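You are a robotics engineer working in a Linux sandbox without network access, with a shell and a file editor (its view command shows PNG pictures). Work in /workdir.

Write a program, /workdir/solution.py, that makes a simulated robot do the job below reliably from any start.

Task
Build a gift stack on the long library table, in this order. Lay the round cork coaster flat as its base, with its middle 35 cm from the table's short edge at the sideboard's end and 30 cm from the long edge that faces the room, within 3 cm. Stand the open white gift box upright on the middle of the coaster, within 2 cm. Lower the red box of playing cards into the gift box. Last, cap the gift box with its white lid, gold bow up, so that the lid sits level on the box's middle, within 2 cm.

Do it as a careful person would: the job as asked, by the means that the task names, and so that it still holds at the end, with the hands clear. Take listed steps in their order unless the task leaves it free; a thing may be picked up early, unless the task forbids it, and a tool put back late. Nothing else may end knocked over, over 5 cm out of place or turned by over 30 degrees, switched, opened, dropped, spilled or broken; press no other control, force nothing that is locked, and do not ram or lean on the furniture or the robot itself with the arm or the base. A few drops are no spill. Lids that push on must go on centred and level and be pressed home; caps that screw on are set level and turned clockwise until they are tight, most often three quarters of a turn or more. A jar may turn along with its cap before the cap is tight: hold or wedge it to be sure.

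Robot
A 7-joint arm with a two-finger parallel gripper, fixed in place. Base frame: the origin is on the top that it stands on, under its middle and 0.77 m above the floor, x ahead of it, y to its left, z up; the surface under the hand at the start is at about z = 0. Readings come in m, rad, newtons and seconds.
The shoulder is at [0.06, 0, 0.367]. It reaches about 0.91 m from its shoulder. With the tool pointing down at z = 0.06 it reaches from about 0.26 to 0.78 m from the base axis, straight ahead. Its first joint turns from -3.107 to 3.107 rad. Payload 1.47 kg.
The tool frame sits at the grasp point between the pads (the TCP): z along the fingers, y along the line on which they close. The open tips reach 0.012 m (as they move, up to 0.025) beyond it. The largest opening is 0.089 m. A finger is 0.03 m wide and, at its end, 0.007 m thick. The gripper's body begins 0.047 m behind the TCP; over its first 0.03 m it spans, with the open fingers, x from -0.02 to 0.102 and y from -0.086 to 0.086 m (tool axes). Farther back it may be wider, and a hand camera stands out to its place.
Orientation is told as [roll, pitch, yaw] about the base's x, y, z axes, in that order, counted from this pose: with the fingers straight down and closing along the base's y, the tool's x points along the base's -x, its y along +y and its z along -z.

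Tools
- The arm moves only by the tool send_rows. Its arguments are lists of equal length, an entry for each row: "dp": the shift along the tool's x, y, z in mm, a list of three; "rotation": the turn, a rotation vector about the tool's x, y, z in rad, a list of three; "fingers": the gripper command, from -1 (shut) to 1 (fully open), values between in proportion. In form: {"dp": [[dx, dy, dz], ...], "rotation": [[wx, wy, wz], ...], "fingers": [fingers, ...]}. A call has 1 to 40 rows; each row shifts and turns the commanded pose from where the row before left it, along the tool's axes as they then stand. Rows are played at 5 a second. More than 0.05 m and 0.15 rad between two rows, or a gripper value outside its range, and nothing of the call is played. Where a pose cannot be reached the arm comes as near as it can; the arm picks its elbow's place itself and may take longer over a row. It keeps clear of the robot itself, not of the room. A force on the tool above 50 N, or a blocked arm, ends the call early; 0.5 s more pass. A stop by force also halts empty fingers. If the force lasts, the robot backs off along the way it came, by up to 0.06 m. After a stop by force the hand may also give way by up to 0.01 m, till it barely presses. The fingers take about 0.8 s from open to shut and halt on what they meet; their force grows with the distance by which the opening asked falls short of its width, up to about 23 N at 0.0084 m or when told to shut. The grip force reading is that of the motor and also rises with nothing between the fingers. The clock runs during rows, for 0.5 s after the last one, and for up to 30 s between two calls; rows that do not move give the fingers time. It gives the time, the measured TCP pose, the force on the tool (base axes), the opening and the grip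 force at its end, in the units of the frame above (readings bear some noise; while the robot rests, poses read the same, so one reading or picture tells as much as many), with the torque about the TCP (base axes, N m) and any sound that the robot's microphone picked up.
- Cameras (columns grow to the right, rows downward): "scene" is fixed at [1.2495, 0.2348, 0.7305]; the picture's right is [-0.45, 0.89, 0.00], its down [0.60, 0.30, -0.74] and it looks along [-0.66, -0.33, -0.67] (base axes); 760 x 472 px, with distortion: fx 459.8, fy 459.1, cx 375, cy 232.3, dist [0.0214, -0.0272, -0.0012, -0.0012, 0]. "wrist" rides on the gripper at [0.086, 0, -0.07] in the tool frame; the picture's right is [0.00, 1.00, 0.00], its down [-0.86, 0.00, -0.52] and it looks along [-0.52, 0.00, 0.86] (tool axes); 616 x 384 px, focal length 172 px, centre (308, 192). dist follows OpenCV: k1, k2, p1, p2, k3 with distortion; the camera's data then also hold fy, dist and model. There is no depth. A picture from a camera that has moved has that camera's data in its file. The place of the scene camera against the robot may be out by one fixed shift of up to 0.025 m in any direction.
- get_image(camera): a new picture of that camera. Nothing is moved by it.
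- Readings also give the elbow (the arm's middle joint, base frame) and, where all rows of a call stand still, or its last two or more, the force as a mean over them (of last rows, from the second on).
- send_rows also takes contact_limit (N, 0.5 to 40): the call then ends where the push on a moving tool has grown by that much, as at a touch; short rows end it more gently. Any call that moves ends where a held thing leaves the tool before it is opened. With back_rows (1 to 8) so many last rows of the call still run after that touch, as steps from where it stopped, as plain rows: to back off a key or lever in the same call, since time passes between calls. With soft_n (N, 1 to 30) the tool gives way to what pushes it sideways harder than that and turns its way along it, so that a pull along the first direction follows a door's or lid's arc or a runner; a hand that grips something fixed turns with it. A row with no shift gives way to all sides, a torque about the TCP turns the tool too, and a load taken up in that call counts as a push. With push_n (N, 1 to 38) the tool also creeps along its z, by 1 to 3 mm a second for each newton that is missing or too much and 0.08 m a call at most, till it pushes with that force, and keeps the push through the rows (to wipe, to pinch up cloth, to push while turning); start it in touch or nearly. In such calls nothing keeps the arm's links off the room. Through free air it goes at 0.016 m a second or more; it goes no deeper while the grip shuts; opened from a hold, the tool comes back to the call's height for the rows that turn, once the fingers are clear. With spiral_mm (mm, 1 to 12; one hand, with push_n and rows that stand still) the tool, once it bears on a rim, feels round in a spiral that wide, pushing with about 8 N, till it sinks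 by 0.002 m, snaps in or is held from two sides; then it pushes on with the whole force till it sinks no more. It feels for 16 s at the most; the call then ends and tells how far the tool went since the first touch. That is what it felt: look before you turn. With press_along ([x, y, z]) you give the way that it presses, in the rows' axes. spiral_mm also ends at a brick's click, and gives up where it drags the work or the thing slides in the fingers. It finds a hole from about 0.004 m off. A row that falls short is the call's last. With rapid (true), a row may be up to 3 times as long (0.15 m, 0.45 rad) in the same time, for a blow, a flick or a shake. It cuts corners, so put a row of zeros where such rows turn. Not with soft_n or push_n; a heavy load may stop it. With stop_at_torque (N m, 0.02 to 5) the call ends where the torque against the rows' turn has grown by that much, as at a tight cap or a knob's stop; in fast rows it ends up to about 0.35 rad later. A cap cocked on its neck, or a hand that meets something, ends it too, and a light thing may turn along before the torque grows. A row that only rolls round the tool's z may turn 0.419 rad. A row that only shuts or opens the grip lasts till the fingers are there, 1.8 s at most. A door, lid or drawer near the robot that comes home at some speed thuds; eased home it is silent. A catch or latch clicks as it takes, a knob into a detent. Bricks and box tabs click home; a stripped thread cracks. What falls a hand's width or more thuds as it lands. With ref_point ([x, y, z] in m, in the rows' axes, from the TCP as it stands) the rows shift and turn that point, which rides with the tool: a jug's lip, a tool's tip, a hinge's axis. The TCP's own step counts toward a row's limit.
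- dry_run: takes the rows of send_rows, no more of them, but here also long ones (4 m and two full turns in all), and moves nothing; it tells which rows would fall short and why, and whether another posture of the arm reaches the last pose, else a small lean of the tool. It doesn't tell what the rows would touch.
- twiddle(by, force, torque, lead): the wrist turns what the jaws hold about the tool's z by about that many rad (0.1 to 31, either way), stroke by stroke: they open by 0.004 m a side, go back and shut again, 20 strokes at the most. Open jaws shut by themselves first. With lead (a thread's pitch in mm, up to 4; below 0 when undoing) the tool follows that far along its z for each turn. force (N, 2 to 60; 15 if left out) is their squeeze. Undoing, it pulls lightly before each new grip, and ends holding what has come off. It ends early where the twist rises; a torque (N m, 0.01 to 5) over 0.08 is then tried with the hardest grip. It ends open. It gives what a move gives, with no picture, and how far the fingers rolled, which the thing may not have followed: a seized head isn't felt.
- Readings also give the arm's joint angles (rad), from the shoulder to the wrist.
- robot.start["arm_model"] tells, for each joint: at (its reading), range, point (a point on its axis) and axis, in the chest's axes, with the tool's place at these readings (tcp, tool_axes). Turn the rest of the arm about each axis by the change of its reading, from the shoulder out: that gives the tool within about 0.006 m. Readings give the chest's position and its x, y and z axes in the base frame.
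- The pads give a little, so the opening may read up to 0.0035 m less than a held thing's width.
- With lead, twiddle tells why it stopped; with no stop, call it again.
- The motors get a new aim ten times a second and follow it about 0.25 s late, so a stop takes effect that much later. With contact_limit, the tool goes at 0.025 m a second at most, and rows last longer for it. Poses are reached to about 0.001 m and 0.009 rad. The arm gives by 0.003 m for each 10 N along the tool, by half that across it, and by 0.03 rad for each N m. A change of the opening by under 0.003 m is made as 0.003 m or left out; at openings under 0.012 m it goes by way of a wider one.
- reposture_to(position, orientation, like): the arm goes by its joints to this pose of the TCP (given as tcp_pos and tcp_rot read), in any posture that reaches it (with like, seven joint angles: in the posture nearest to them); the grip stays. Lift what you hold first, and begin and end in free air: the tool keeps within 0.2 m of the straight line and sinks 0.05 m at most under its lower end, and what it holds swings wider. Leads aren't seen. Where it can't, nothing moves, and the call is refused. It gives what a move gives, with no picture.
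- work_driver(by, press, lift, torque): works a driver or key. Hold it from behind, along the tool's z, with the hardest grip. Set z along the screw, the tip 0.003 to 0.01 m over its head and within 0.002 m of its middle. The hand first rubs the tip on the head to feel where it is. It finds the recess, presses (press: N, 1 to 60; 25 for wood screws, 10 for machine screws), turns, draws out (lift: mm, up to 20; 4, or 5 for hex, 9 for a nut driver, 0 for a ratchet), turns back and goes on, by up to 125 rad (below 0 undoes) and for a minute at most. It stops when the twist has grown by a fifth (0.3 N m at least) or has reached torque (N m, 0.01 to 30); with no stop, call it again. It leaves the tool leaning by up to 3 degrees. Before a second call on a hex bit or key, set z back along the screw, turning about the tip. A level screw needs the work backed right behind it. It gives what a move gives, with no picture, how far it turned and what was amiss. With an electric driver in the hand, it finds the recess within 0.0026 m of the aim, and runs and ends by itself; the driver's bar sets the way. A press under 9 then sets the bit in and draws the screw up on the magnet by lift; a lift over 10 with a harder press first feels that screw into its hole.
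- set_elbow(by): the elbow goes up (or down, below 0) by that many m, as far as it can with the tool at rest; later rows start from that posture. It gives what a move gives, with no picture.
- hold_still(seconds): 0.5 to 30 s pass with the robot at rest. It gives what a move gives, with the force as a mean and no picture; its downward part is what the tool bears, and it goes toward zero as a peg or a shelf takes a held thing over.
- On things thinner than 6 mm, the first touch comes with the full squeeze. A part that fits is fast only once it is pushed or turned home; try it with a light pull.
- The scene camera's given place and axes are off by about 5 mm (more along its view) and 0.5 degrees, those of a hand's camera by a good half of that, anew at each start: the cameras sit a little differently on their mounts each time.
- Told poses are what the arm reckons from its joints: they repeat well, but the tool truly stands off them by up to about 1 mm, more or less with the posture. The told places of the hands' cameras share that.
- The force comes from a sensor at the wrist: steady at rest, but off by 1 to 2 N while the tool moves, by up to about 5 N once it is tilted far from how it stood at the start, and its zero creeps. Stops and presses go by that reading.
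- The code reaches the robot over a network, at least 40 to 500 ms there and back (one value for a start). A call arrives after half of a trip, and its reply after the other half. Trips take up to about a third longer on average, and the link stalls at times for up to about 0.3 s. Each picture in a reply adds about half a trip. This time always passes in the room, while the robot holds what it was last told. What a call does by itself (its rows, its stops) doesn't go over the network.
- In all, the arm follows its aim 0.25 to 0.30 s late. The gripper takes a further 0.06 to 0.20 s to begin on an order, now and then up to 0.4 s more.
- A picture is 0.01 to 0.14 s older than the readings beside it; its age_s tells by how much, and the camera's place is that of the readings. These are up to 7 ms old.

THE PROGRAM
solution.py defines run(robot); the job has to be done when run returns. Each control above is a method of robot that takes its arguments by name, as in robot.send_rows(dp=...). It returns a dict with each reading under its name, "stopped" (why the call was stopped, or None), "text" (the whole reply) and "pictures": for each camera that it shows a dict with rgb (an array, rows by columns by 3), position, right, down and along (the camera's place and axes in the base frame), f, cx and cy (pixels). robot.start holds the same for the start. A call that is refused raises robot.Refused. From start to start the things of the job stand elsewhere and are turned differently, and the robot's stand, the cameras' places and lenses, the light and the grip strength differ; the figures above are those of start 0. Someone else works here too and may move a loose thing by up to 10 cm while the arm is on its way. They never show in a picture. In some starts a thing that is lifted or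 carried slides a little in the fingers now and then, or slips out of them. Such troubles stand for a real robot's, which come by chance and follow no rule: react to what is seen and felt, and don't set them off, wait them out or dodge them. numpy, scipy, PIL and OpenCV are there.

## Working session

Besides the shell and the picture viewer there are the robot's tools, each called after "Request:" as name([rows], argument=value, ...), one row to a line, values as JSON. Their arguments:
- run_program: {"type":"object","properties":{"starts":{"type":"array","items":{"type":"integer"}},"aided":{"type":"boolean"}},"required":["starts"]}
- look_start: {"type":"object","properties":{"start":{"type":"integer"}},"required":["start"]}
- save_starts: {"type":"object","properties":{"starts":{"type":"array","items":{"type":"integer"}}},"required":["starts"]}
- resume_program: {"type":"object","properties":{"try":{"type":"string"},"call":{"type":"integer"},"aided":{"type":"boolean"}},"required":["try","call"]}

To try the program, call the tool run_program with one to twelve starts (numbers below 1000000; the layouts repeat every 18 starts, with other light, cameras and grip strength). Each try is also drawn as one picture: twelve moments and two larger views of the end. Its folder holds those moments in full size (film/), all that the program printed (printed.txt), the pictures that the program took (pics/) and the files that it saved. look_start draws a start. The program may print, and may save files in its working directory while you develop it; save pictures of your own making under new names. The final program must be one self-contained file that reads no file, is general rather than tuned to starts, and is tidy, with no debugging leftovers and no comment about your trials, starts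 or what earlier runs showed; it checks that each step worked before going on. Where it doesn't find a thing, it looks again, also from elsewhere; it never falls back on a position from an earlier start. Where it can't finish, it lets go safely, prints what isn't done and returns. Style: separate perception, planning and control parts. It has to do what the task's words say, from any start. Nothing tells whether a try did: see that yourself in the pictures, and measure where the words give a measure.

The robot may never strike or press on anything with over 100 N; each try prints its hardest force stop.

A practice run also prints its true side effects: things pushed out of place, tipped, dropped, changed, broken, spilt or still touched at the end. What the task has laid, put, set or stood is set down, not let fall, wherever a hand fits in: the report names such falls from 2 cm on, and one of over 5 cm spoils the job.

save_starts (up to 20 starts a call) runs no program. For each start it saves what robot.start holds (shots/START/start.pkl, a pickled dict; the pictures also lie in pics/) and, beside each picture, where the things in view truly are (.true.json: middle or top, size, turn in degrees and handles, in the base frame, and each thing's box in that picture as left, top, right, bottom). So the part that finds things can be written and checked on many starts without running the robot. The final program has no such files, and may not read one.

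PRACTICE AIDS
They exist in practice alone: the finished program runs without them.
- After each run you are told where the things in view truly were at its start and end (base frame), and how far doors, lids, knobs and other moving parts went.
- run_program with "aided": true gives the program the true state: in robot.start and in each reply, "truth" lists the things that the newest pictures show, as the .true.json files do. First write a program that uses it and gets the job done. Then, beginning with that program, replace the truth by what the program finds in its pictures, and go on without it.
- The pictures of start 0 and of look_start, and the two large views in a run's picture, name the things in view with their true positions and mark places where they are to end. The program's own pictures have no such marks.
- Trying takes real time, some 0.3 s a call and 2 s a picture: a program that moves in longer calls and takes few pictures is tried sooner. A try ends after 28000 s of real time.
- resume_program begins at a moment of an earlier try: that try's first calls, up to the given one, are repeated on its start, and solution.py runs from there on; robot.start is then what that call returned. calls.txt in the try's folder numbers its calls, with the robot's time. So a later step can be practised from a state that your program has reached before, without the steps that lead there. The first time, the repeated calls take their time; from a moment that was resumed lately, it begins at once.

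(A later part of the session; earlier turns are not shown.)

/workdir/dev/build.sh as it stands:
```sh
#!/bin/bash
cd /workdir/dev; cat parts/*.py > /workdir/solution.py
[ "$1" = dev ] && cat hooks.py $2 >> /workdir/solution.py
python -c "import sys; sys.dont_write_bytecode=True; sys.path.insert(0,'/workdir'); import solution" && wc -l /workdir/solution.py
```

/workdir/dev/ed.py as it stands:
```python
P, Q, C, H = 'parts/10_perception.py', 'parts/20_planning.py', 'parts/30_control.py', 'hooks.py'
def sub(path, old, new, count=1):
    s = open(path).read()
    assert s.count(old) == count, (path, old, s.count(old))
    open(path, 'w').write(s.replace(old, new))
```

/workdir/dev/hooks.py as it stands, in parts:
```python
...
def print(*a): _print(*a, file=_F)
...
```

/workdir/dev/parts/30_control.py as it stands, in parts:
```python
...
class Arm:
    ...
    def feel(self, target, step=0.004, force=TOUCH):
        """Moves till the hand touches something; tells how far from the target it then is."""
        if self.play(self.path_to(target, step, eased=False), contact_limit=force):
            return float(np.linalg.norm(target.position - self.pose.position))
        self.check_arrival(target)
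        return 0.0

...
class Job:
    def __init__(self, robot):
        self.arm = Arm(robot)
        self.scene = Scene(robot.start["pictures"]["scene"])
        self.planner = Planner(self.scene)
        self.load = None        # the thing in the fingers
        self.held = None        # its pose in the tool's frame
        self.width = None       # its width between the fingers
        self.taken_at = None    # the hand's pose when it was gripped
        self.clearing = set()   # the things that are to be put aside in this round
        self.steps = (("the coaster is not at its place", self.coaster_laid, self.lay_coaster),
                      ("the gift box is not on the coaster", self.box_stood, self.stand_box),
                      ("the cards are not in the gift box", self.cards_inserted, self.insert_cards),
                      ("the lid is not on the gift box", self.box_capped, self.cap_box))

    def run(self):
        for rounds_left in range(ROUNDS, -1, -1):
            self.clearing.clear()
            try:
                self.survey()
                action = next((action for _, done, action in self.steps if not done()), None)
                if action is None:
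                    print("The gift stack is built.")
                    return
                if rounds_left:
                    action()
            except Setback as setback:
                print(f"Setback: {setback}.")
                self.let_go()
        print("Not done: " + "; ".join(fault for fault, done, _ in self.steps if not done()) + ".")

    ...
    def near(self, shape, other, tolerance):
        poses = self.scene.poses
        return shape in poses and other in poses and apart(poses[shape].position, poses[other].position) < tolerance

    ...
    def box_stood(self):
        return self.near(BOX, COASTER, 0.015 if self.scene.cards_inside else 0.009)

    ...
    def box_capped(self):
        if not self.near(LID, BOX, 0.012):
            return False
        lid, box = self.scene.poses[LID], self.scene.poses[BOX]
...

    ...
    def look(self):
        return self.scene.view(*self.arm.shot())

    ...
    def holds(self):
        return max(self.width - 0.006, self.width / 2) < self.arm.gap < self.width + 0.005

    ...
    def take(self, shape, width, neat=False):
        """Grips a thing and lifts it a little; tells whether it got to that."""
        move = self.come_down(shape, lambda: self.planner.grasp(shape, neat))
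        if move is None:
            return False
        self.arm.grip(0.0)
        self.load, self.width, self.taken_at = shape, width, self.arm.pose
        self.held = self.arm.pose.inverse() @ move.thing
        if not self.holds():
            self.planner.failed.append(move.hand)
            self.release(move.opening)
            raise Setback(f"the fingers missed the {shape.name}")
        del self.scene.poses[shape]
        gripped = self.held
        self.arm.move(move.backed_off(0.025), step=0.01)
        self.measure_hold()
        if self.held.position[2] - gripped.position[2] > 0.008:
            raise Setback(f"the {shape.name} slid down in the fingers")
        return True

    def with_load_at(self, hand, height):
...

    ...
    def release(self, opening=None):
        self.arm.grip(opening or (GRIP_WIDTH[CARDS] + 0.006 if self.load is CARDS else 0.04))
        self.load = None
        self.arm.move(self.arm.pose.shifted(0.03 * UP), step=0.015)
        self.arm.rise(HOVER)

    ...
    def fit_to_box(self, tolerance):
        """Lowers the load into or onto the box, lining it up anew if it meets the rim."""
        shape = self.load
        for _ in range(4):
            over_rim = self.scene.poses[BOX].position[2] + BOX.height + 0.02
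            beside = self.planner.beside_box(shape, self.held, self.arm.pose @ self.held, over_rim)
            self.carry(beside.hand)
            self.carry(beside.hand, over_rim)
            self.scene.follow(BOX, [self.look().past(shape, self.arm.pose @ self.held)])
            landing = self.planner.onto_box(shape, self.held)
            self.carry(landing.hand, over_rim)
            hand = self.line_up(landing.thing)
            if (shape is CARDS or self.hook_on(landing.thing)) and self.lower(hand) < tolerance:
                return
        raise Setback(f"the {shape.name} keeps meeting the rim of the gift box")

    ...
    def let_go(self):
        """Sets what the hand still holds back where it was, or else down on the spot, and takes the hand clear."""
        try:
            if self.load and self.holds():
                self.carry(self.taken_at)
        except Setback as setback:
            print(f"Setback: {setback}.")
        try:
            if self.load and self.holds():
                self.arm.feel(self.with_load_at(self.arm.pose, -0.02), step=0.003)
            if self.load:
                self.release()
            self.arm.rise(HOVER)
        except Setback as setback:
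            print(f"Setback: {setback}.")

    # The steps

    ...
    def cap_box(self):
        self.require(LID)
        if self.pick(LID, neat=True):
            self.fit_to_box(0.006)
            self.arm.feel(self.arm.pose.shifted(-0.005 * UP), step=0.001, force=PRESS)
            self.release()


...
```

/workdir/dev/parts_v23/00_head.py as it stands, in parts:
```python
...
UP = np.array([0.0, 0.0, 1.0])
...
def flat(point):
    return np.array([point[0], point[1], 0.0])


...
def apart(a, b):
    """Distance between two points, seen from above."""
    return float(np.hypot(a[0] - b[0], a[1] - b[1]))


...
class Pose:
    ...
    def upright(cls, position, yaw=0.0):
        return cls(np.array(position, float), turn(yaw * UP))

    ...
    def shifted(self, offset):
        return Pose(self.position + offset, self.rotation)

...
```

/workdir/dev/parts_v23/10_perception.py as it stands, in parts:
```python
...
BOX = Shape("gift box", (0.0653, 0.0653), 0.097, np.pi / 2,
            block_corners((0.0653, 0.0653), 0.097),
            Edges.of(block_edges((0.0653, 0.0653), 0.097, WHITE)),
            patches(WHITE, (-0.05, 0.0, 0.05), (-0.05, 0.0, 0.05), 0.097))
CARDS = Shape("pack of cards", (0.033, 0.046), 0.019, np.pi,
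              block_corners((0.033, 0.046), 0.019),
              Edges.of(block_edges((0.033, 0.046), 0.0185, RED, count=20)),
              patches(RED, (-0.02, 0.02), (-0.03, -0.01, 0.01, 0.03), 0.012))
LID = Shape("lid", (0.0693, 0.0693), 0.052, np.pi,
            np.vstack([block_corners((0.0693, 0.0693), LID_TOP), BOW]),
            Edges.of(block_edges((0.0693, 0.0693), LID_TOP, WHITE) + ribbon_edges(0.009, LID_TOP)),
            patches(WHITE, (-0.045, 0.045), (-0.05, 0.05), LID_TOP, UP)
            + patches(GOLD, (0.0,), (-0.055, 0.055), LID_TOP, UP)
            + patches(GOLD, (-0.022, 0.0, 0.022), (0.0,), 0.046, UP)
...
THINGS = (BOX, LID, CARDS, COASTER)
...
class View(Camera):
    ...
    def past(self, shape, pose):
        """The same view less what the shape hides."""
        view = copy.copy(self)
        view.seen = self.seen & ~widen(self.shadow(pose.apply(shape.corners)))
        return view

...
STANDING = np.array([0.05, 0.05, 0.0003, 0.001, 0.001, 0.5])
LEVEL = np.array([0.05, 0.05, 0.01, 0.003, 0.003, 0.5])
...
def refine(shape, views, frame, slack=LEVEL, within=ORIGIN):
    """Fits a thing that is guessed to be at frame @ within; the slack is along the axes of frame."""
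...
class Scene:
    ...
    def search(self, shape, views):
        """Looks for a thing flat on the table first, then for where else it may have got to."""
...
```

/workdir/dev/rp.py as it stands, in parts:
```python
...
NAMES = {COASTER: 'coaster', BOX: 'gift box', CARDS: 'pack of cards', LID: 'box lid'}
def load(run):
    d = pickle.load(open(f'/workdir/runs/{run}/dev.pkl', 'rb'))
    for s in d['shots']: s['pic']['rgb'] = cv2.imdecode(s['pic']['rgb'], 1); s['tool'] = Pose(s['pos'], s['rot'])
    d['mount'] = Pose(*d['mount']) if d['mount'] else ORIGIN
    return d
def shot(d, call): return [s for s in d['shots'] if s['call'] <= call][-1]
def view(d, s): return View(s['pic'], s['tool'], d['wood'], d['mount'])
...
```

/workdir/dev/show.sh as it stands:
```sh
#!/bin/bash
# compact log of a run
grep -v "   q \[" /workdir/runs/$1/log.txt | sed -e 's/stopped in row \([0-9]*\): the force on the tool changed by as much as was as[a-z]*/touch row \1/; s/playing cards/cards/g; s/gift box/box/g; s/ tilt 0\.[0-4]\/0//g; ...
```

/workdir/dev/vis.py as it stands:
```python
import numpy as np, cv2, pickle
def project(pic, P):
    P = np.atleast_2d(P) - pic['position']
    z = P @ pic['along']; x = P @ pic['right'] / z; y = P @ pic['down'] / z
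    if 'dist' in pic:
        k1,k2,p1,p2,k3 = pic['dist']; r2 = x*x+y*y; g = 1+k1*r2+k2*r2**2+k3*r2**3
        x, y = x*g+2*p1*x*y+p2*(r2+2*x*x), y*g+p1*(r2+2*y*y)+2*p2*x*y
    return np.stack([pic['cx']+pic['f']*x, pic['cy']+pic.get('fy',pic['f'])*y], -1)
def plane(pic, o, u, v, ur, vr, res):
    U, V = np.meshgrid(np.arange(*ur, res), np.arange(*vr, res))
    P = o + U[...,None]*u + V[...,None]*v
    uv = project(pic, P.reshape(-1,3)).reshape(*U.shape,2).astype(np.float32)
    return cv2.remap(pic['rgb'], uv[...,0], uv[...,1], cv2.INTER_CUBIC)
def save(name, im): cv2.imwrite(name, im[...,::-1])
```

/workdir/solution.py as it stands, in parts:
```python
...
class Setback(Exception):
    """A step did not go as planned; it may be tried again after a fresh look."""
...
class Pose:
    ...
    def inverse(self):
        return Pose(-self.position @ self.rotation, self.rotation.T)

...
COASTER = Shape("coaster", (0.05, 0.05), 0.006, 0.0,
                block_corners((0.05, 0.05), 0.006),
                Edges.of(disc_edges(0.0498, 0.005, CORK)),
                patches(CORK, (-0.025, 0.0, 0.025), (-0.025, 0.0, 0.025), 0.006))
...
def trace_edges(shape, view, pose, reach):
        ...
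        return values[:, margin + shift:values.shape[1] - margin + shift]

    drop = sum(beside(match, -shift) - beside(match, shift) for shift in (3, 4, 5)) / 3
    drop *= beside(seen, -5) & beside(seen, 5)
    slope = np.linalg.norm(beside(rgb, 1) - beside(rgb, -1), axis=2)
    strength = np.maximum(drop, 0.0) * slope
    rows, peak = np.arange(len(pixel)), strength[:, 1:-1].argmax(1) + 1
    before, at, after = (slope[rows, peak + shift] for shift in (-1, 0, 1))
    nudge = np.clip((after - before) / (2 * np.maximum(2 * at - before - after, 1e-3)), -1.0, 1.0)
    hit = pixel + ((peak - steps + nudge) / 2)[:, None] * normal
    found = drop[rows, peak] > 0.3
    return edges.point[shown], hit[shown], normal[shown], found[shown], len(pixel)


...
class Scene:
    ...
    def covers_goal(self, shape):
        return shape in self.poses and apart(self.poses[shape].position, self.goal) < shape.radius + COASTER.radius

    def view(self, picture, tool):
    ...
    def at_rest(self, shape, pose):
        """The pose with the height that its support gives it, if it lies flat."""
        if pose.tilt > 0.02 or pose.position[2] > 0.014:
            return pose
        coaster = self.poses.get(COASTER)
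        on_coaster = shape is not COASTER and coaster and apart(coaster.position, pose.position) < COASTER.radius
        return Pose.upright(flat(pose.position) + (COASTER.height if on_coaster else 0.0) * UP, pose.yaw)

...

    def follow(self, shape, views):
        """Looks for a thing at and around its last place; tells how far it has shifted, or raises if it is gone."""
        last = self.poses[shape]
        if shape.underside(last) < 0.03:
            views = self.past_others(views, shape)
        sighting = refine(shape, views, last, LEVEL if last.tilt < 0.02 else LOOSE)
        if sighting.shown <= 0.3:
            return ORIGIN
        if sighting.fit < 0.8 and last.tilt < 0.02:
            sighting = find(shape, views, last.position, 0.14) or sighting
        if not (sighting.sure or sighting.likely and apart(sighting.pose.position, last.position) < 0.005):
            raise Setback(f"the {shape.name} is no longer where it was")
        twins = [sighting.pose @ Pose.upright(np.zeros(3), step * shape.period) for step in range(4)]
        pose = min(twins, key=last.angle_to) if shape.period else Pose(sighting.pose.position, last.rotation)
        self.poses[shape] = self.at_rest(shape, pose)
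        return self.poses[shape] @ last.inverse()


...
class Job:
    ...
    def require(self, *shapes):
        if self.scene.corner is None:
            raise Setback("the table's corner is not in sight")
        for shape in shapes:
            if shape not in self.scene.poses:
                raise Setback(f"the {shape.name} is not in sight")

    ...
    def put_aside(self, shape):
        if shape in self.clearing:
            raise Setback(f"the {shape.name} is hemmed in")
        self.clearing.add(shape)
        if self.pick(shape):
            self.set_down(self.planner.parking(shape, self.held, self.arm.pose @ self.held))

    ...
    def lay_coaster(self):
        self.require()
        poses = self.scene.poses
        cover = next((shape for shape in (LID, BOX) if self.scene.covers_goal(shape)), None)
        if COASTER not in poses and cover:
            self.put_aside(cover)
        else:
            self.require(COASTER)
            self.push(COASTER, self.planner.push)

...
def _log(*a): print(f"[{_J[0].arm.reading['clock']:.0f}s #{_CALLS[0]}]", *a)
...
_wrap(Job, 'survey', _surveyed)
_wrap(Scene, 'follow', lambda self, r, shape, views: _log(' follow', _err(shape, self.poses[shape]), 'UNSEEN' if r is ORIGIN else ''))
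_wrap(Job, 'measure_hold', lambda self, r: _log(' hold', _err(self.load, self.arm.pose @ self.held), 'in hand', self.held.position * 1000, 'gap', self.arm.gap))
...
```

Request:
run_program(starts=[63,64,65,66,67,68,69,70,71], aided=true)

```text
start 63: the program ran to its end; ended at 392 s after 176 calls; force stops 0; side effects: none; picture: runs/023_start63/film.png
truly, at the start (base frame, m): coaster middle [0.454, -0.066, 0.003], turned -87.0 degrees; left part of the library table top [0.62, -0.25, 0.0], turned 0.0 degrees; gift box middle [0.792, -0.102, 0.049], turned 86.0 degrees; pack of cards middle [0.388, -0.185, 0.01], turned 86.0 degrees; box lid middle [0.713, -0.292, 0.026], turned 50.0 degrees; water bowl middle [0.3, -0.39, 0.034], turned 180.0 degrees; jar candle middle [0.15, -0.21, 0.045], turned 180.0 degrees; spray bottle trigger middle [0.402, -0.588, 0.225], turned to -0.0 degrees (shut 0.0, open 20.0)
truly, at the end (base frame, m): left part of the library table top [0.62, -0.25, 0.0], turned 0.0 degrees; gift box middle [0.552, -0.15, 0.055], turned 82.0 degrees; box lid middle [0.552, -0.15, 0.103], turned -8.0 degrees
truly, parts that move: spray bottle trigger turns from 0 (shut) to 20 (open) degrees: -0 at the start, -0 to -0 on the way, -0 at the end; radio tuning knob turns from 0 (shut) to 270 (open) degrees: 0 at the start, 0 to 0 on the way, 0 at the end; radio volume knob turns from 0 (shut) to 270 (open) degrees: 0 at the start, 0 to 0 on the way, 0 at the end
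The gift stack is built.

start 64: the program ran to its end; ended at 473 s after 214 calls; force stops 0; side effects: none; picture: runs/023_start64/film.png
truly, at the start (base frame, m): coaster middle [0.545, 0.074, 0.003], turned 155.0 degrees; left part of the library table top [0.67, -0.15, 0.0], turned 0.0 degrees; gift box middle [0.755, 0.158, 0.049], turned 41.0 degrees; pack of cards middle [0.672, -0.307, 0.01], turned -131.0 degrees; box lid middle [0.856, -0.067, 0.026], turned -54.0 degrees; spray bottle trigger middle [0.452, -0.488, 0.225], turned to -0.0 degrees (shut 0.0, open 20.0); spray bottle middle [0.42, -0.47, 0.135], turned 150.0 degrees; water bowl middle [0.35, -0.29, 0.034], turned -180.0 degrees; pillar candle middle [0.17, -0.29, 0.06], turned -180.0 degrees; succulent middle [0.24, -0.45, 0.053], turned 180.0 degrees
truly, at the end (base frame, m): left part of the library table top [0.67, -0.15, 0.0], turned 0.0 degrees; gift box middle [0.597, -0.055, 0.055], turned -15.0 degrees; box lid middle [0.597, -0.055, 0.103], turned -16.0 degrees
truly, parts that move: spray bottle trigger turns from 0 (shut) to 20 (open) degrees: -0 at the start, -0 to -0 on the way, -0 at the end; radio tuning knob turns from 0 (shut) to 270 (open) degrees: 0 at the start, 0 to 0 on the way, 0 at the end; radio volume knob turns from 0 (shut) to 270 (open) degrees: 0 at the start, 0 to 0 on the way, 0 at the end
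Setback: a move was stopped: stopped in row 5: the held thing left the tool; the commanded pose is now the mea
Setback: a move was stopped: stopped in row 8: the held thing left the tool; the commanded pose is now the mea
The gift stack is built.

start 65: the program ran to its end; ended at 256 s after 130 calls; force stops 0; side effects: none; picture: runs/023_start65/film.png
truly, at the start (base frame, m): coaster middle [0.482, 0.103, 0.003], turned 178.0 degrees; left part of the library table top [0.67, -0.2, 0.0], turned 0.0 degrees; gift box middle [0.746, 0.011, 0.049], turned 167.0 degrees; pack of cards middle [0.549, -0.357, 0.01], turned 149.0 degrees; box lid middle [0.793, -0.217, 0.026], turned -26.0 degrees
truly, at the end (base frame, m): left part of the library table top [0.67, -0.2, 0.0], turned 0.0 degrees; gift box middle [0.598, -0.096, 0.055], turned 166.0 degrees; box lid middle [0.598, -0.095, 0.103], turned -14.0 degrees
truly, parts that move: spray bottle trigger turns from 0 (shut) to 20 (open) degrees: -0 at the start, -0 to -0 on the way, -0 at the end; radio tuning knob turns from 0 (shut) to 270 (open) degrees: 0 at the start, 0 to 0 on the way, 0 at the end; radio volume knob turns from 0 (shut) to 270 (open) degrees: 0 at the start, 0 to 0 on the way, 0 at the end
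The gift stack is built.

start 66: the program ran to its end; ended at 560 s after 226 calls; force stops 0; side effects: none; picture: runs/023_start66/film.png
truly, at the start (base frame, m): coaster middle [0.55, 0.14, 0.003], turned 0.0 degrees; left part of the library table top [0.67, -0.15, 0.0], turned 0.0 degrees; gift box middle [0.845, -0.006, 0.049], turned 11.0 degrees; pack of cards middle [0.663, -0.163, 0.01], turned 168.0 degrees; box lid middle [0.811, -0.297, 0.026], turned 174.0 degrees; jar candle middle [0.2, -0.11, 0.045], turned 180.0 degrees
truly, at the end (base frame, m): left part of the library table top [0.67, -0.15, 0.0], turned 0.0 degrees; gift box middle [0.6, -0.05, 0.055], turned 105.0 degrees; box lid middle [0.601, -0.05, 0.103], turned -165.0 degrees
truly, parts that move: spray bottle trigger turns from 0 (shut) to 20 (open) degrees: -0 at the start, -0 to -0 on the way, -0 at the end; radio tuning knob turns from 0 (shut) to 270 (open) degrees: 0 at the start, 0 to 0 on the way, 0 at the end; radio volume knob turns from 0 (shut) to 270 (open) degrees: 0 at the start, 0 to 0 on the way, 0 at the end
Setback: a move was stopped: stopped in row 33: the held thing left the tool; the commanded pose is now the me
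Setback: a move was stopped: stopped in row 7: the held thing left the tool; the commanded pose is now the mea
The gift stack is built.

start 67: the program ran to its end; ended at 436 s after 206 calls; force stops 0; side effects: none; picture: runs/023_start67/film.png
truly, at the start (base frame, m): coaster middle [0.422, 0.133, 0.003], turned 5.0 degrees; left part of the library table top [0.67, -0.2, 0.0], turned 0.0 degrees; gift box middle [0.786, 0.06, 0.049], turned 106.0 degrees; pack of cards middle [0.607, -0.274, 0.01], turned 3.0 degrees; box lid middle [0.81, -0.319, 0.026], turned 7.0 degrees; water bowl middle [0.35, -0.34, 0.034], turned 180.0 degrees; jar candle middle [0.2, -0.16, 0.045], turned 180.0 degrees; spray bottle trigger middle [0.452, -0.538, 0.225], turned to -0.0 degrees (shut 0.0, open 20.0)
truly, at the end (base frame, m): gift box middle [0.606, -0.098, 0.055], turned 74.0 degrees; box lid middle [0.606, -0.098, 0.103], turned -16.0 degrees
truly, parts that move: spray bottle trigger turns from 0 (shut) to 20 (open) degrees: -0 at the start, -0 to -0 on the way, -0 at the end; radio tuning knob turns from 0 (shut) to 270 (open) degrees: 0 at the start, 0 to 0 on the way, 0 at the end; radio volume knob turns from 0 (shut) to 270 (open) degrees: 0 at the start, 0 to 0 on the way, 0 at the end
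Setback: a move was stopped: stopped in row 6: the held thing left the tool; the commanded pose is now the mea
The gift stack is built.

start 68: the program ran to its end; ended at 360 s after 160 calls; force stops 0; side effects: none; picture: runs/023_start68/film.png
truly, at the start (base frame, m): coaster middle [0.388, 0.08, 0.003], turned 22.0 degrees; left part of the library table top [0.62, -0.25, 0.0], turned 0.0 degrees; gift box middle [0.779, -0.115, 0.049], turned -73.0 degrees; pack of cards middle [0.492, -0.336, 0.01], turned 158.0 degrees; box lid middle [0.687, -0.332, 0.026], turned -98.0 degrees
truly, at the end (base frame, m): gift box middle [0.544, -0.153, 0.054], turned -105.0 degrees; box lid middle [0.545, -0.153, 0.103], turned -15.0 degrees
truly, parts that move: spray bottle trigger turns from 0 (shut) to 20 (open) degrees: -0 at the start, -0 to -0 on the way, -0 at the end; radio tuning knob turns from 0 (shut) to 270 (open) degrees: 0 at the start, 0 to 0 on the way, 0 at the end; radio volume knob turns from 0 (shut) to 270 (open) degrees: 0 at the start, 0 to 0 on the way, 0 at the end
Setback: a move was stopped: stopped in row 6: the held thing left the tool; the commanded pose is now the mea
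The gift stack is built.

start 69: the program ran to its end; ended at 463 s after 185 calls; force stops 0; side effects: none; picture: runs/023_start69/film.png
truly, at the start (base frame, m): coaster middle [0.426, 0.511, 0.003], turned 153.0 degrees; left part of the library table top [0.615, 0.262, 0.0], turned 45.0 degrees; gift box middle [0.608, 0.429, 0.049], turned -115.0 degrees; pack of cards middle [0.436, 0.103, 0.01], turned 48.0 degrees; box lid middle [0.828, 0.271, 0.026], turned 64.0 degrees
truly, at the end (base frame, m): left part of the library table top [0.615, 0.262, 0.0], turned 45.0 degrees; gift box middle [0.496, 0.281, 0.055], turned -150.0 degrees; box lid middle [0.496, 0.281, 0.103], turned 30.0 degrees
truly, parts that move: spray bottle trigger turns from 0 (shut) to 20 (open) degrees: -0 at the start, -0 to -0 on the way, -0 at the end; radio tuning knob turns from 0 (shut) to 270 (open) degrees: 0 at the start, 0 to 0 on the way, 0 at the end; radio volume knob turns from 0 (shut) to 270 (open) degrees: 0 at the start, 0 to 0 on the way, 0 at the end
The gift stack is built.

start 70: the program ran to its end; ended at 375 s after 168 calls; force stops 0; side effects: none; picture: runs/023_start70/film.png
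truly, at the start (base frame, m): coaster middle [0.437, 0.41, 0.003], turned 15.0 degrees; left part of the library table top [0.615, 0.261, 0.0], turned 45.0 degrees; gift box middle [0.566, 0.583, 0.049], turned 98.0 degrees; pack of cards middle [0.649, 0.083, 0.01], turned -152.0 degrees; box lid middle [0.829, 0.346, 0.026], turned 22.0 degrees
truly, at the end (base frame, m): left part of the library table top [0.615, 0.261, 0.0], turned 45.0 degrees; gift box middle [0.492, 0.283, 0.055], turned 106.0 degrees; box lid middle [0.491, 0.282, 0.103], turned 16.0 degrees
truly, parts that move: spray bottle trigger turns from 0 (shut) to 20 (open) degrees: -0 at the start, -0 to -0 on the way, -0 at the end; radio tuning knob turns from 0 (shut) to 270 (open) degrees: 0 at the start, 0 to 0 on the way, 0 at the end; radio volume knob turns from 0 (shut) to 270 (open) degrees: 0 at the start, 0 to 0 on the way, 0 at the end
The gift stack is built.

start 71: the program ran to its end; ended at 364 s after 165 calls; force stops 0; side effects: none; picture: runs/023_start71/film.png
truly, at the start (base frame, m): coaster middle [0.355, -0.036, 0.003], turned -133.0 degrees; left part of the library table top [0.62, -0.25, 0.0], turned 0.0 degrees; gift box middle [0.828, -0.106, 0.049], turned 110.0 degrees; pack of cards middle [0.404, -0.241, 0.01], turned -2.0 degrees; box lid middle [0.773, -0.342, 0.026], turned 10.0 degrees
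truly, at the end (base frame, m): left part of the library table top [0.62, -0.25, 0.0], turned 0.0 degrees; gift box middle [0.553, -0.152, 0.055], turned 151.0 degrees; box lid middle [0.553, -0.151, 0.103], turned -29.0 degrees
truly, parts that move: spray bottle trigger turns from 0 (shut) to 20 (open) degrees: -0 at the start, -0 to -0 on the way, -0 at the end; radio tuning knob turns from 0 (shut) to 270 (open) degrees: 0 at the start, 0 to 0 on the way, 0 at the end; radio volume knob turns from 0 (shut) to 270 (open) degrees: 0 at the start, 0 to 0 on the way, 0 at the end
The gift stack is built.
```

```bash
cd /workdir/dev; for s in 63 64 66 67 68 69 70 71; do echo == $s; ./show.sh 023_start$s 140 | grep -E "left the tool|plan (park|push|topple)|blocker [a-z]|lowered|hooked False|UNSEEN" | sed -e 's/stop stopped in row [0-9]*: the held thing left the tool; the commanded pose is/LEFT/; s/ F \[.*//; s/ twist.*blocker/ blocker/; s/ twist.*//; s/^\[[0-9]*s #[0-9]*\] //; s/pack of //g; s/plan //; s/ at \[[^]]*\]//; s/follow \([a-z]*\).*UNSEEN/unseen \1/' | tr '\n' ';'; echo; done
```

```text
== 63
push cost 0.55;onto coaster cost 7.89 blocker cards;parking cost 0.30;lowered cards above -0.8;lowered box above -3.5;lowered cards above 13.1;lowered cards above 13.6;lowered cards above -0.4;lowered lid above 0.6;
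== 64
push cost 0.45;lowered box above -1.2;LEFT z 0.0576;Setback: a move was stopped: stopped in row 5: the held thing left the tool; the commanded pose is now the measured one.;LEFT z 0.0576;Setback: a move was stopped: stopped in row 8: the held thing left the tool; the commanded pose is now the measured one.;lowered cards above -1.4;grasp lid cost 5.00 blocker lid askew 0.15;parking cost 0.62;lowered lid above -0.2;lowered lid above -1.2;
== 66
push cost 0.85;lowered box above 1.7;LEFT z 0.1561;Setback: a move was stopped: stopped in row 33: the held thing left the tool; the commanded pose is now the measured one.;lowered cards above 9.2;grasp lid cost 8.12 blocker lid askew -0.45;parking cost 0.55;lowered lid above 0.5;LEFT z 0.0886;Setback: a move was stopped: stopped in row 7: the held thing left the tool; the commanded pose is now the measured one.;lowered lid above 2.8;
== 67
push cost 0.75;lowered box above -2.0;lowered cards above -1.0;grasp lid cost 6.97 blocker lid askew -0.60;parking cost 0.62;lowered lid above -0.6;LEFT z 0.0877;Setback: a move was stopped: stopped in row 6: the held thing left the tool; the commanded pose is now the measured one.;lowered lid above 6.4;lowered lid above -1.1;
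== 68
push cost 0.58;lowered box above -0.9;lowered cards above -0.5;LEFT z 0.0855;Setback: a move was stopped: stopped in row 6: the held thing left the tool; the commanded pose is now the measured one.;lowered lid above 0.7;
== 69
push cost 2.81;push cost 0.89;lowered box above 0.1;lowered cards above -0.9;grasp lid cost 6.02 blocker lid askew -0.45;parking cost 0.53;lowered lid above 0.4;lowered lid above -1.0;
== 70
push cost 0.46;lowered box above -1.1;lowered cards above -1.8;grasp lid cost 7.80 blocker lid askew -0.30;parking cost 0.88;lowered lid above -1.0;lowered lid above 5.4;
== 71
push cost 1.73;lowered box above 0.4;lowered cards above -0.4;grasp lid cost 7.37 blocker lid askew -0.75;LEFT z 0.0571;parking cost 0.79;lowered lid above 5.5;lowered lid above 0.1;
```

View /workdir/runs/023_start66/film.png

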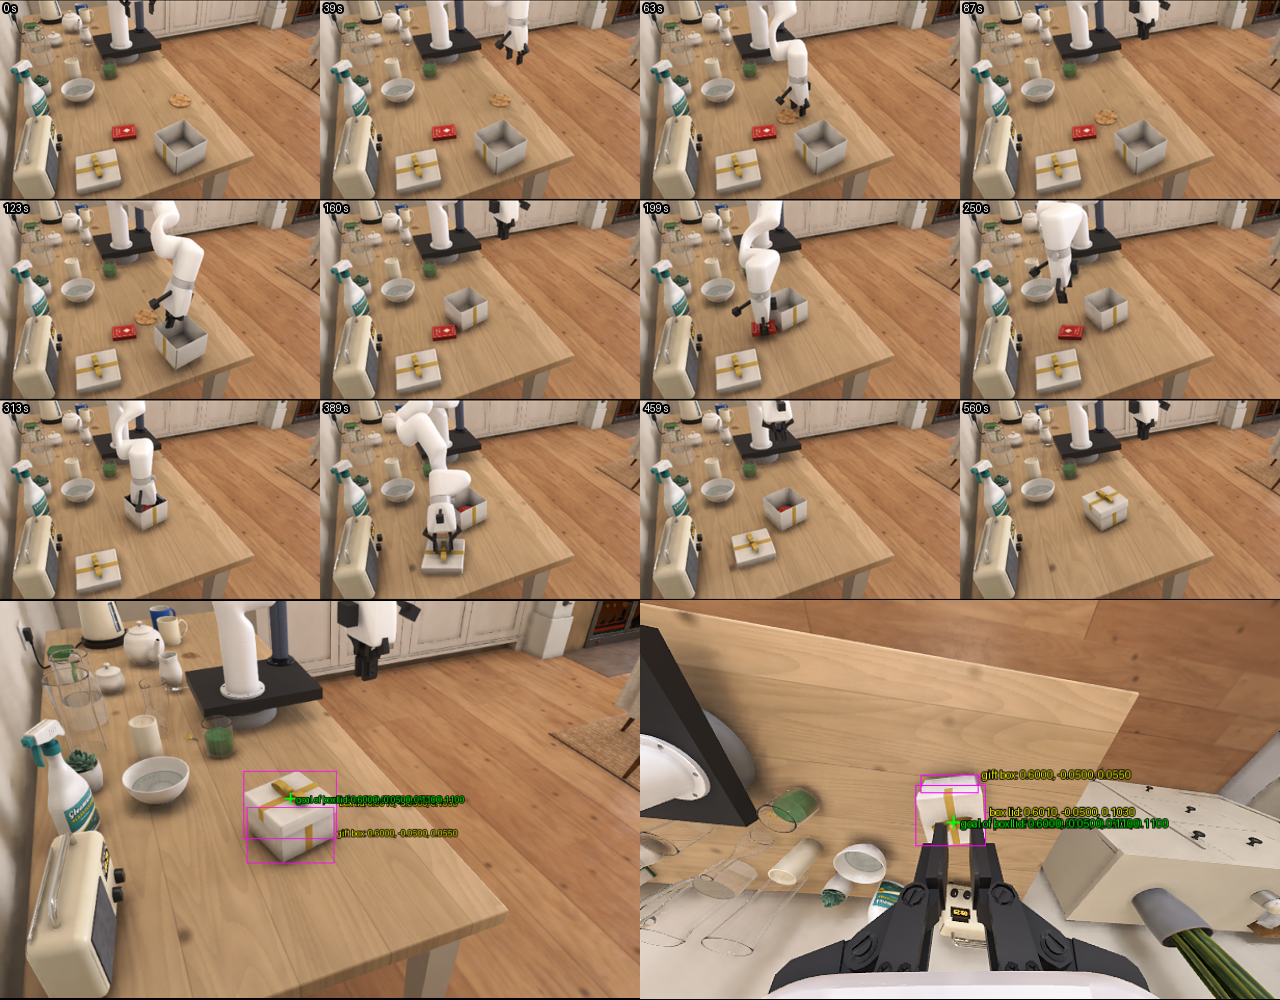

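```bash
cd /workdir/dev; ./show.sh 023_start63 170 | grep -B3 -A1 "lowered pack of cards above 13" | cut -c1-150; echo; ./show.sh 023_start66 150 | grep -B2 "above 9.2"; echo; ./show.sh 023_start71 170 | grep -B2 -A7 "left the tool" | cut -c1-170; echo;  ./show.sh 023_start67 150 | grep -B3 "above 6.4"; ./show.sh 023_start70 150 | grep -B3 -A1 "above 5.4"
```

```text
[242s #107] follow box err [0.6 5.1 -0.5] -0.3d 
[246s #109] hold pack of cards err [-1.4 0.1 -0.6] -0.2d tilt 0.4/1 in hand [1.4 1. 27.8] gap 0.066
[254s #111] stop touch row 26 z 0.0509 F [-0.6, -0.4, 0.6] M [0.0, -0.09, -0.01] gap 0.066
[254s #111] lowered pack of cards above 13.1
[254s #111] plan beside cost 1.71 at [383.3 -165.9 27.8] twist -0.57 lean 0.00 open 89 
[260s #114] follow box err [1.1 5.4 -0.5] -0.5d 
[263s #116] hold pack of cards err [-0.9 0.5 -0.9] 0.2d in hand [1.5 0.9 27.8] gap 0.066
[272s #118] stop touch row 28 z 0.0514 F [-0.5, -0.3, 0.3] M [-0.02, -0.07, 0.01] gap 0.066
[272s #118] lowered pack of cards above 13.6
[272s #118] plan beside cost 1.69 at [385.9 -174.9 27.8] twist -0.51 lean 0.00 open 89 

[302s #116] hold pack of cards err [-0.6 1.1 0.1] 0.4d tilt 0.8/3 in hand [0.6 0.8 26.7] gap 0.066
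[313s #119] stop touch row 3 z 0.0459 F [0.0, 0.6, 0.4] M [-0.16, -0.08, -0.01] gap 0.066
[313s #119] lowered pack of cards above 9.2

[239s #100] follow lid err [0.2 -0.9 0.] 0.2d 
[244s #103] follow lid err [0.1 -1. -0.] 0.4d 
[245s #104] stop stopped in row 2: the held thing left the tool; the commanded pose is z 0.0571 F [-1.0, 1.0, -2.3] M [-0.27, -0.33, -0.09] gap 0.018
[247s #106] hold lid err [-0. -1.4 0.2] 0.1d tilt 0.2/1 in hand [-20.8 1. 64.4] gap 0.018
[247s #106] plan parking cost 0.79 at [505.7 -343.2 56.3] twist -0.02 lean 0.90 open 40 
[254s #109] hold lid err [1.1 -1.6 1.2] 0.3d tilt 0.8/0 in hand [-20.2 0.6 64.3] gap 0.018
[265s #112] stop touch row 6 z 0.0613 F [-0.7, 1.2, -2.4] M [-0.4, -0.33, -0.08] gap 0.018
[265s #112] lowered lid above 5.5
[277s #118] q swung
[281s #121] q swung

[372s #171] hold lid err [-2. 2.4 -0.6] 0.2d in hand [-2.2 -1.4 57.] gap 0.018
[385s #177] hooked True
[387s #178] stop touch row 6 z 0.1404 F [0.1, 0.0, -0.2] M [-0.03, 0.01, 0.01] gap 0.018
[387s #178] lowered lid above 6.4
[335s #147] hold lid err [0.5 2.4 1.3] -0.5d in hand [1.2 -0.7 55.1] gap 0.018
[348s #153] hooked True
[350s #154] stop touch row 6 z 0.1375 F [0.4, -0.4, 0.7] M [-0.02, 0.09, 0.02] gap 0.018
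[350s #154] lowered lid above 5.4
[363s #161] q swung
```

```bash
cd /workdir/dev; cat > t_follow.py <<'E'
from rp import *
import re, os
from multiprocessing import Pool
def work(run):
    d = load(run); out = []; log = open(f'/workdir/runs/{run}/log.txt').read().split('\n'); held = None
    for l in log:
        m = re.match(r'\[\d+s #(\d+)\]  follow (gift box|lid|pack of cards|coaster) err', l)
        if not m or 'UNSEEN' in l: continue
        s = shot(d, int(m[1])); shape = next(k for k in THINGS if k.name == m[2])
        T = {t['name']: t for t in s['truth'] if 'centre' in t}
        if NAMES[shape] not in T or T[NAMES[shape]].get('tilt', 0) % 180 > 1: continue
        pose = lambda k: Pose.upright(np.array(T[NAMES[k]]['centre']) - k.height / 2 * UP, np.radians(T[NAMES[k]]['yaw']))
        v = view(d, s); t = pose(shape); t = Pose(flat(t.position) + (0.006 if t.position[2] > 0.004 else 0) * UP, t.rotation); loaded = False
        for k in (LID, CARDS):
            if shape is BOX and NAMES[k] in T and T[NAMES[k]]['centre'][2] > 0.1: v = v.past(k, pose(k)); loaded = True
        g = t.shifted(np.array([0.001, 0.001, 0])); e = [refine(shape, [v], g, sl) for sl in (LEVEL, np.array([0.05, 0.05, 0.002, 0.003, 0.003, 0.5]), STANDING)]
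        out.append((shape.name + ' loaded' * loaded, [apart(x.pose.position, t.position) * 1000 for x in e] + [x.fit for x in e]))
    return out
runs = [r for r in sorted(os.listdir('/workdir/runs')) if r[:3] in sys.argv[1:]]
R = sum(Pool(2).map(work, runs), [])
np.set_printoptions(precision=2)
for k in sorted({r[0] for r in R}):
    a = np.array([r[1] for r in R if r[0] == k]); print(k, len(a), 'mean', a.mean(0), 'p95', np.percentile(a[:, :3], 95, axis=0), 'max', a[:, :3].max(0), 'fit p5', np.percentile(a[:, 3:], 5, axis=0))
E
time python t_follow.py 023 022 018 017
```

```text
coaster 110 mean [1.96 1.85 1.84 0.95 0.95 0.95] p95 [3.23 3.17 3.09] max [19.81 19.61 19.45] fit p5 [0.81 0.85 0.84]
gift box 114 mean [1.6  1.6  1.6  0.88 0.88 0.86] p95 [3.61 3.61 3.62] max [4.14 4.14 4.19] fit p5 [0.66 0.67 0.63]
gift box loaded 74 mean [2.01 1.89 1.97 0.85 0.84 0.83] p95 [4.15 3.64 3.94] max [5.05 6.26 6.63] fit p5 [0.52 0.52 0.5 ]
lid 180 mean [1.59 1.55 1.54 0.85 0.85 0.86] p95 [3.72 3.71 3.93] max [13.46 13.56 13.56] fit p5 [0.41 0.41 0.41]
pack of cards 148 mean [1.77 1.66 1.45 0.91 0.9  0.88] p95 [3.48 3.23 3.01] max [15.15 14.62 14.66] fit p5 [0.75 0.68 0.71]
real	0m20.195s
user	0m32.753s
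sys	0m1.661s
```

```bash
cd /workdir/dev; python - <<'E'
import re, glob, numpy as np
R = []
for f in sorted(glob.glob('/workdir/runs/0[12][2-8]_*/log.txt')):
    if not any(k in f for k in ('015_', '017_', '018_', '022_', '023_')): continue
    sv = None; load = False
    for l in open(f):
        m = re.search(r'SURVEY gift box err \[([^\]]*)\]', l)
        if m: sv = np.array(m[1].split(), float)[:2]; load = False
        if 'plan beside' in l: load = True
        m = re.search(r'follow gift box err \[([^\]]*)\]', l)
        if m and load and sv is not None:
            e = np.array(m[1].split(), float)[:2]; R.append([np.linalg.norm(x) for x in (sv, e, (sv + e) / 2, e - sv)]); sv = None
R = np.array(R); print(len(R), R.mean(0).round(2), np.percentile(R, 90, axis=0).round(2), R.max(0).round(2))
E
grep -h "lowered pack" ../runs/0{15,17,18,22,23}_*/log.txt | awk '{printf "%s ", $NF}'; echo; grep -h -A2 "hooked" ../runs/0{15,17,18,22,23}_*/log.txt | grep -c False;  grep -h -A4 "hooked" ../runs/0{15,17,18,22,23}_*/log.txt | grep lowered | awk '{printf "%s ", $NF}'
```

```text
71 [1.44 2.18 1.65 1.74] [2.64 4.3  3.02 2.91] [3.58 6.22 3.96 6.02]
-0.7 -0.2 -0.3 -1.1 -0.2 -0.8 1.1 0.5 -1.8 0.6 -0.6 -1.6 -0.9 -0.7 -1.1 -1.0 4.1 -0.8 -1.0 -0.5 -0.5 13.1 -0.0 -1.6 -0.7 -0.7 13.3 -0.2 -1.8 -0.8 13.1 13.6 -0.4 -1.4 0.5 9.2 -1.0 -0.5 -0.9 -1.8 -0.4 
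0
1.4 0.3 0.4 0.8 1.3 0.1 3.2 -1.2 -1.1 -0.9 -0.5 1.2 -0.2 -1.6 4.0 -1.8 0.6 -1.2 1.1 2.8 6.4 -1.1 0.7 -1.0 5.4 0.1 
```

```bash
cd /workdir/dev; python - <<'E'
from ed import *
sub(P, """    def follow(self, shape, views):
        \"\"\"Looks for a thing at and around its last place; tells how far it has shifted, or raises if it is gone.\"\"\"
""", """    def follow(self, shape, views, trust=1.0):
        \"\"\"Looks for a thing at and around its last place; tells how far it has shifted, or raises if it is gone.

        Of a shift so small that it may be an error of the look, only the share trust is believed.
        \"\"\"
""")
sub(P, """        self.poses[shape] = self.at_rest(shape, pose)
        return self.poses[shape] @ last.inverse()
""", """        if apart(pose.position, last.position) < 0.007:
            pose = pose.shifted((1.0 - trust) * (last.position - pose.position))
        self.poses[shape] = self.at_rest(shape, pose)
        return self.poses[shape] @ last.inverse()
""")
sub(C, """            self.scene.follow(BOX, [self.look().past(shape, self.arm.pose @ self.held)])
""", """            self.scene.follow(BOX, [self.look().past(shape, self.arm.pose @ self.held)], trust=0.4)
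            if not self.near(BOX, COASTER, 0.018):
                raise Setback("the gift box has been moved off the coaster")
""")
sub(C, "self.fit_to_box(0.006)", "self.fit_to_box(0.009)")
sub(C, """        self.clearing = set() """, """        self.dropped = set()    # the things that slipped out of the fingers and have not been taken up since
        self.clearing = set() """)
sub(C, """                    print("The gift stack is built.")
                    return
""", """                    fell_in = CARDS in self.dropped
                    print("The gift stack is built" + (", but the cards fell into the box." if fell_in else "."))
                    return
""")
sub(C, "        return self.near(BOX, COASTER, 0.015 if", "        return BOX not in self.dropped and self.near(BOX, COASTER, 0.015 if")
sub(C, "if not self.near(LID, BOX, 0.012):", "if LID in self.dropped or not self.near(LID, BOX, 0.012):")
sub(C, """        del self.scene.poses[shape]
""", """        del self.scene.poses[shape]
        self.dropped.discard(shape)
""")
sub(C, """            if self.load and self.holds():
                self.arm.feel(self.with_load_at(self.arm.pose, -0.02), step=0.003)
            if self.load:
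                self.release()
""", """            if self.load:
                if self.holds():
                    self.arm.feel(self.with_load_at(self.arm.pose, -0.02), step=0.003)
                else:
                    self.dropped.add(self.load)
                self.release()
""")
sub(P, """    nudge = np.clip((after - before) / (2 * np.maximum(2 * at - before - after, 1e-3)), -1.0, 1.0)
    hit = pixel + ((peak - steps + nudge) / 2)[:, None] * normal
""", """    fraction = np.clip((after - before) / (2 * np.maximum(2 * at - before - after, 1e-3)), -1.0, 1.0)
    hit = pixel + ((peak - steps + fraction) / 2)[:, None] * normal
""")
sub(H, "lambda self, r, shape, views: _log(' follow'", "lambda self, r, shape, views, **k: _log(' follow'")
E
./build.sh; awk 'length > 120 {print FILENAME": "FNR": "length}' parts/*.py; python -m pyflakes ../solution.py 2>&1 | head; python - <<'E'
import re
s = open('/workdir/solution.py').read()
names = set(re.findall(r'^\s*def (\w+)|^([A-Z_]+) =', s, re.M))
for a, b in names:
    n = a or b
    if len(re.findall(r'\b' + n + r'\b', s)) < 2 and not n.startswith('__'): print('unused', n)
E
sed -n '/^class Job/,$p' parts/30_control.py | sed -n '1,215p'
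```

```text
1509 /workdir/solution.py
python3.13: No module named pyflakes
class Job:
    def __init__(self, robot):
        self.arm = Arm(robot)
        self.scene = Scene(robot.start["pictures"]["scene"])
        self.planner = Planner(self.scene)
        self.load = None        # the thing in the fingers
        self.held = None        # its pose in the tool's frame
        self.width = None       # its width between the fingers
        self.taken_at = None    # the hand's pose when it was gripped
        self.dropped = set()    # the things that slipped out of the fingers and have not been taken up since
        self.clearing = set()   # the things that are to be put aside in this round
        self.steps = (("the coaster is not at its place", self.coaster_laid, self.lay_coaster),
                      ("the gift box is not on the coaster", self.box_stood, self.stand_box),
                      ("the cards are not in the gift box", self.cards_inserted, self.insert_cards),
                      ("the lid is not on the gift box", self.box_capped, self.cap_box))

    def run(self):
        for rounds_left in range(ROUNDS, -1, -1):
            self.clearing.clear()
            try:
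                self.survey()
                action = next((action for _, done, action in self.steps if not done()), None)
                if action is None:
                    fell_in = CARDS in self.dropped
                    print("The gift stack is built" + (", but the cards fell into the box." if fell_in else "."))
                    return
                if rounds_left:
                    action()
            except Setback as setback:
                print(f"Setback: {setback}.")
                self.let_go()
        print("Not done: " + "; ".join(fault for fault, done, _ in self.steps if not done()) + ".")

    # What is done so far

    def near(self, shape, other, tolerance):
        poses = self.scene.poses
        return shape in poses and other in poses and apart(poses[shape].position, poses[other].position) < tolerance

    def coaster_laid(self):
        coaster = self.scene.poses.get(COASTER)
        tolerance = 0.02 if self.box_stood() else 0.01
        return bool(coaster and self.scene.corner) and apart(coaster.position, self.scene.goal) < tolerance

    def box_stood(self):
        return BOX not in self.dropped and self.near(BOX, COASTER, 0.015 if self.scene.cards_inside else 0.009)

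    def cards_inserted(self):
        return self.scene.cards_inside

    def box_capped(self):
        if LID in self.dropped or not self.near(LID, BOX, 0.012):
            return False
        lid, box = self.scene.poses[LID], self.scene.poses[BOX]
        return lid.position[2] - box.position[2] < LID_SEAT + 0.008 and lid.tilt < 0.12

    # Looking

    def survey(self):
        """Looks over the table from above, and from more places if something is missing."""
        earlier, shots = copy.copy(self.scene), []
        self.arm.opening = 0.014
        self.arm.rise(HOVER)
        for wider in (False, True):
            for station in survey_stations(self.scene.focus, wider):
                self.arm.swing_to(station)
                shots.append(self.arm.shot())
            self.scene.take_in(shots, earlier)
            if self.scene.complete:
                return

    def require(self, *shapes):
        if self.scene.corner is None:
            raise Setback("the table's corner is not in sight")
        for shape in shapes:
            if shape not in self.scene.poses:
                raise Setback(f"the {shape.name} is not in sight")

    def look(self):
        return self.scene.view(*self.arm.shot())

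    def check_hold(self):
        if not self.holds():
            raise Setback(f"the {self.load.name} is not in the fingers")

    def holds(self):
        return max(self.width - 0.006, self.width / 2) < self.arm.gap < self.width + 0.005

    def measure_hold(self):
        """Sees how the load sits in the fingers now."""
        self.check_hold()
        self.held = find_in_hand(self.load, self.look(), self.arm.pose, self.held)

    # Handling

    def come_down(self, shape, plan):
        """Brings the open hand into a planned pose at a thing, looking at the thing on the way.

        Gives the move as corrected by the looks, or None if another thing had to be put aside first.
        """
        for _ in range(4):
            move = plan()
            if move.blocker:
                return self.put_aside(move.blocker)
            self.arm.opening = move.opening
            try:
                arrived = self.close_in(shape, move)
            except Setback:
                self.planner.failed.append(move.hand)
                raise
            if arrived:
                return arrived
            self.arm.rise(HOVER)
        raise Setback(f"the {shape.name} does not stay put")

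    def close_in(self, shape, move):
        """Goes down in stages with a look before each; gives None as soon as the thing has been moved."""
        def stages(move):
            return at_height(move.backed_off(STAND_OFF), HOVER), move.backed_off(STAND_OFF), move.hand

        self.arm.move(stages(move)[0])
        for stage in (0, 1):
            move = self.corrected(shape, move)
            if move is None:
                return None
            start, end = stages(move)[stage:stage + 2]
            self.arm.move(start)
            if self.arm.feel(end, step=0.005) > 0.003:
                raise Setback("the hand met something on its way down")
        return self.corrected(shape, move) and move

    def corrected(self, shape, move):
        """The move as a new look at its thing corrects it, or None if that has been moved."""
        shift = self.scene.follow(shape, [self.look()])
        hand = shift @ move.hand
        if apart(hand.position, move.hand.position) > 0.008 or hand.angle_to(move.hand) > 0.1:
            return None
        return replace(move, hand=hand, thing=move.thing and shift @ move.thing)

    def push(self, shape, plan):
        move = self.come_down(shape, plan)
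        if move:
            stopped = self.arm.feel(move.end, step=0.005, force=PRESS) > 0.005
            back = direction(bearing(move.hand.position - move.end.position))
            self.arm.move(self.arm.pose.shifted(0.006 * back + 0.01 * UP), step=0.01)
            self.arm.rise(HOVER)
            if stopped:
                self.planner.failed.append(move.hand)
                raise Setback(f"the {shape.name} met something on its way")

    def pick(self, shape, neat=False):
        """Takes a thing that lies as it should, or else rights it; tells whether it is in the fingers then."""
        if shape is LID and self.scene.poses[shape].tilt > OVERTURNED:
            if self.take(shape, WALL):
                self.turn_over()
        elif self.planner.lies_handy(shape):
            return self.take(shape, GRIP_WIDTH[shape], neat)
        else:
            self.push(shape, lambda: self.planner.topple(shape))
        return False

    def turn_over(self):
        landing = self.planner.turning_over(self.held, self.arm.pose @ self.held)
        self.carry(landing.hand)
        self.lower(landing.hand)
        self.arm.grip(landing.opening)
        self.load = None
        self.arm.move(landing.end, step=0.01)
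        self.arm.rise(HOVER)

    def take(self, shape, width, neat=False):
        """Grips a thing and lifts it a little; tells whether it got to that."""
        move = self.come_down(shape, lambda: self.planner.grasp(shape, neat))
        if move is None:
            return False
        self.arm.grip(0.0)
        self.load, self.width, self.taken_at = shape, width, self.arm.pose
        self.held = self.arm.pose.inverse() @ move.thing
        if not self.holds():
            self.planner.failed.append(move.hand)
            self.release(move.opening)
            raise Setback(f"the fingers missed the {shape.name}")
        del self.scene.poses[shape]
        self.dropped.discard(shape)
        gripped = self.held
        self.arm.move(move.backed_off(0.025), step=0.01)
        self.measure_hold()
        if self.held.position[2] - gripped.position[2] > 0.008:
            raise Setback(f"the {shape.name} slid down in the fingers")
        return True

    def with_load_at(self, hand, height):
        return hand.shifted((height - self.load.underside(hand @ self.held)) * UP)

    def carry(self, hand, height=None):
        """Lifts the load to that height, or just clear of what lies between, and takes it over the hand pose."""
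        height = height or self.planner.carry_height(self.load, self.held, self.arm.pose, hand)
        height = max(height, self.load.underside(self.arm.pose @ self.held))
        for target in (self.with_load_at(self.arm.pose, height), self.with_load_at(hand, height)):
            if not self.arm.is_at(target):
                self.arm.move(target, step=0.03)
                self.check_hold()

    def line_up(self, target):
        """Corrects for how the load sits in the fingers; gives the hand pose that puts it at the target."""
        height = (self.arm.pose @ self.held).position[2]
        for _ in range(3):
            before = self.held
            self.measure_hold()
            hand = target @ self.held.inverse()
            self.arm.move(hand.shifted((height - target.position[2]) * UP), step=0.015)
            if np.linalg.norm(self.held.position - before.position) < 0.002 and self.held.angle_to(before) < 0.02:
                break
        return hand
```

```bash
cd /workdir/dev; python - <<'E'
from ed import *
sub(C, """        self.require()
        poses = self.scene.poses
        cover = next((shape for shape in (LID, BOX) if self.scene.covers_goal(shape)), None)
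        if COASTER not in poses and cover:
            self.put_aside(cover)
""", """        cover = next((shape for shape in (LID, BOX) if self.scene.covers_goal(shape)), None)
        if cover and COASTER not in self.scene.poses:
            self.put_aside(cover)
""")
sub(P, """        return shape in self.poses and apart(self.poses[shape].position, self.goal) < shape.radius + COASTER.radius
""", """        pose = self.poses.get(shape)
        return bool(pose and self.corner) and apart(pose.position, self.goal) < shape.radius + COASTER.radius
""")
sub(C, """        \"\"\"Brings the open hand into a planned pose at a thing, looking at the thing on the way.""", """        \"\"\"Brings the empty hand into a planned pose at a thing, looking at the thing on the way.""")
sub(C, """        \"\"\"Takes a thing that lies as it should, or else rights it; tells whether it is in the fingers then.\"\"\"""",
       """        \"\"\"Takes a thing if it lies handy, or else rights it; tells whether it is in the fingers then.\"\"\"""")
E
./build.sh; cp -r parts parts_v24; grep -n -i -E "trial|start [0-9]|debug|todo|practice|truth" ../solution.py; md5sum ../solution.py
```

```text
1508 /workdir/solution.py
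305617404799ad79581e19e4b1871ec3  ../solution.py
```

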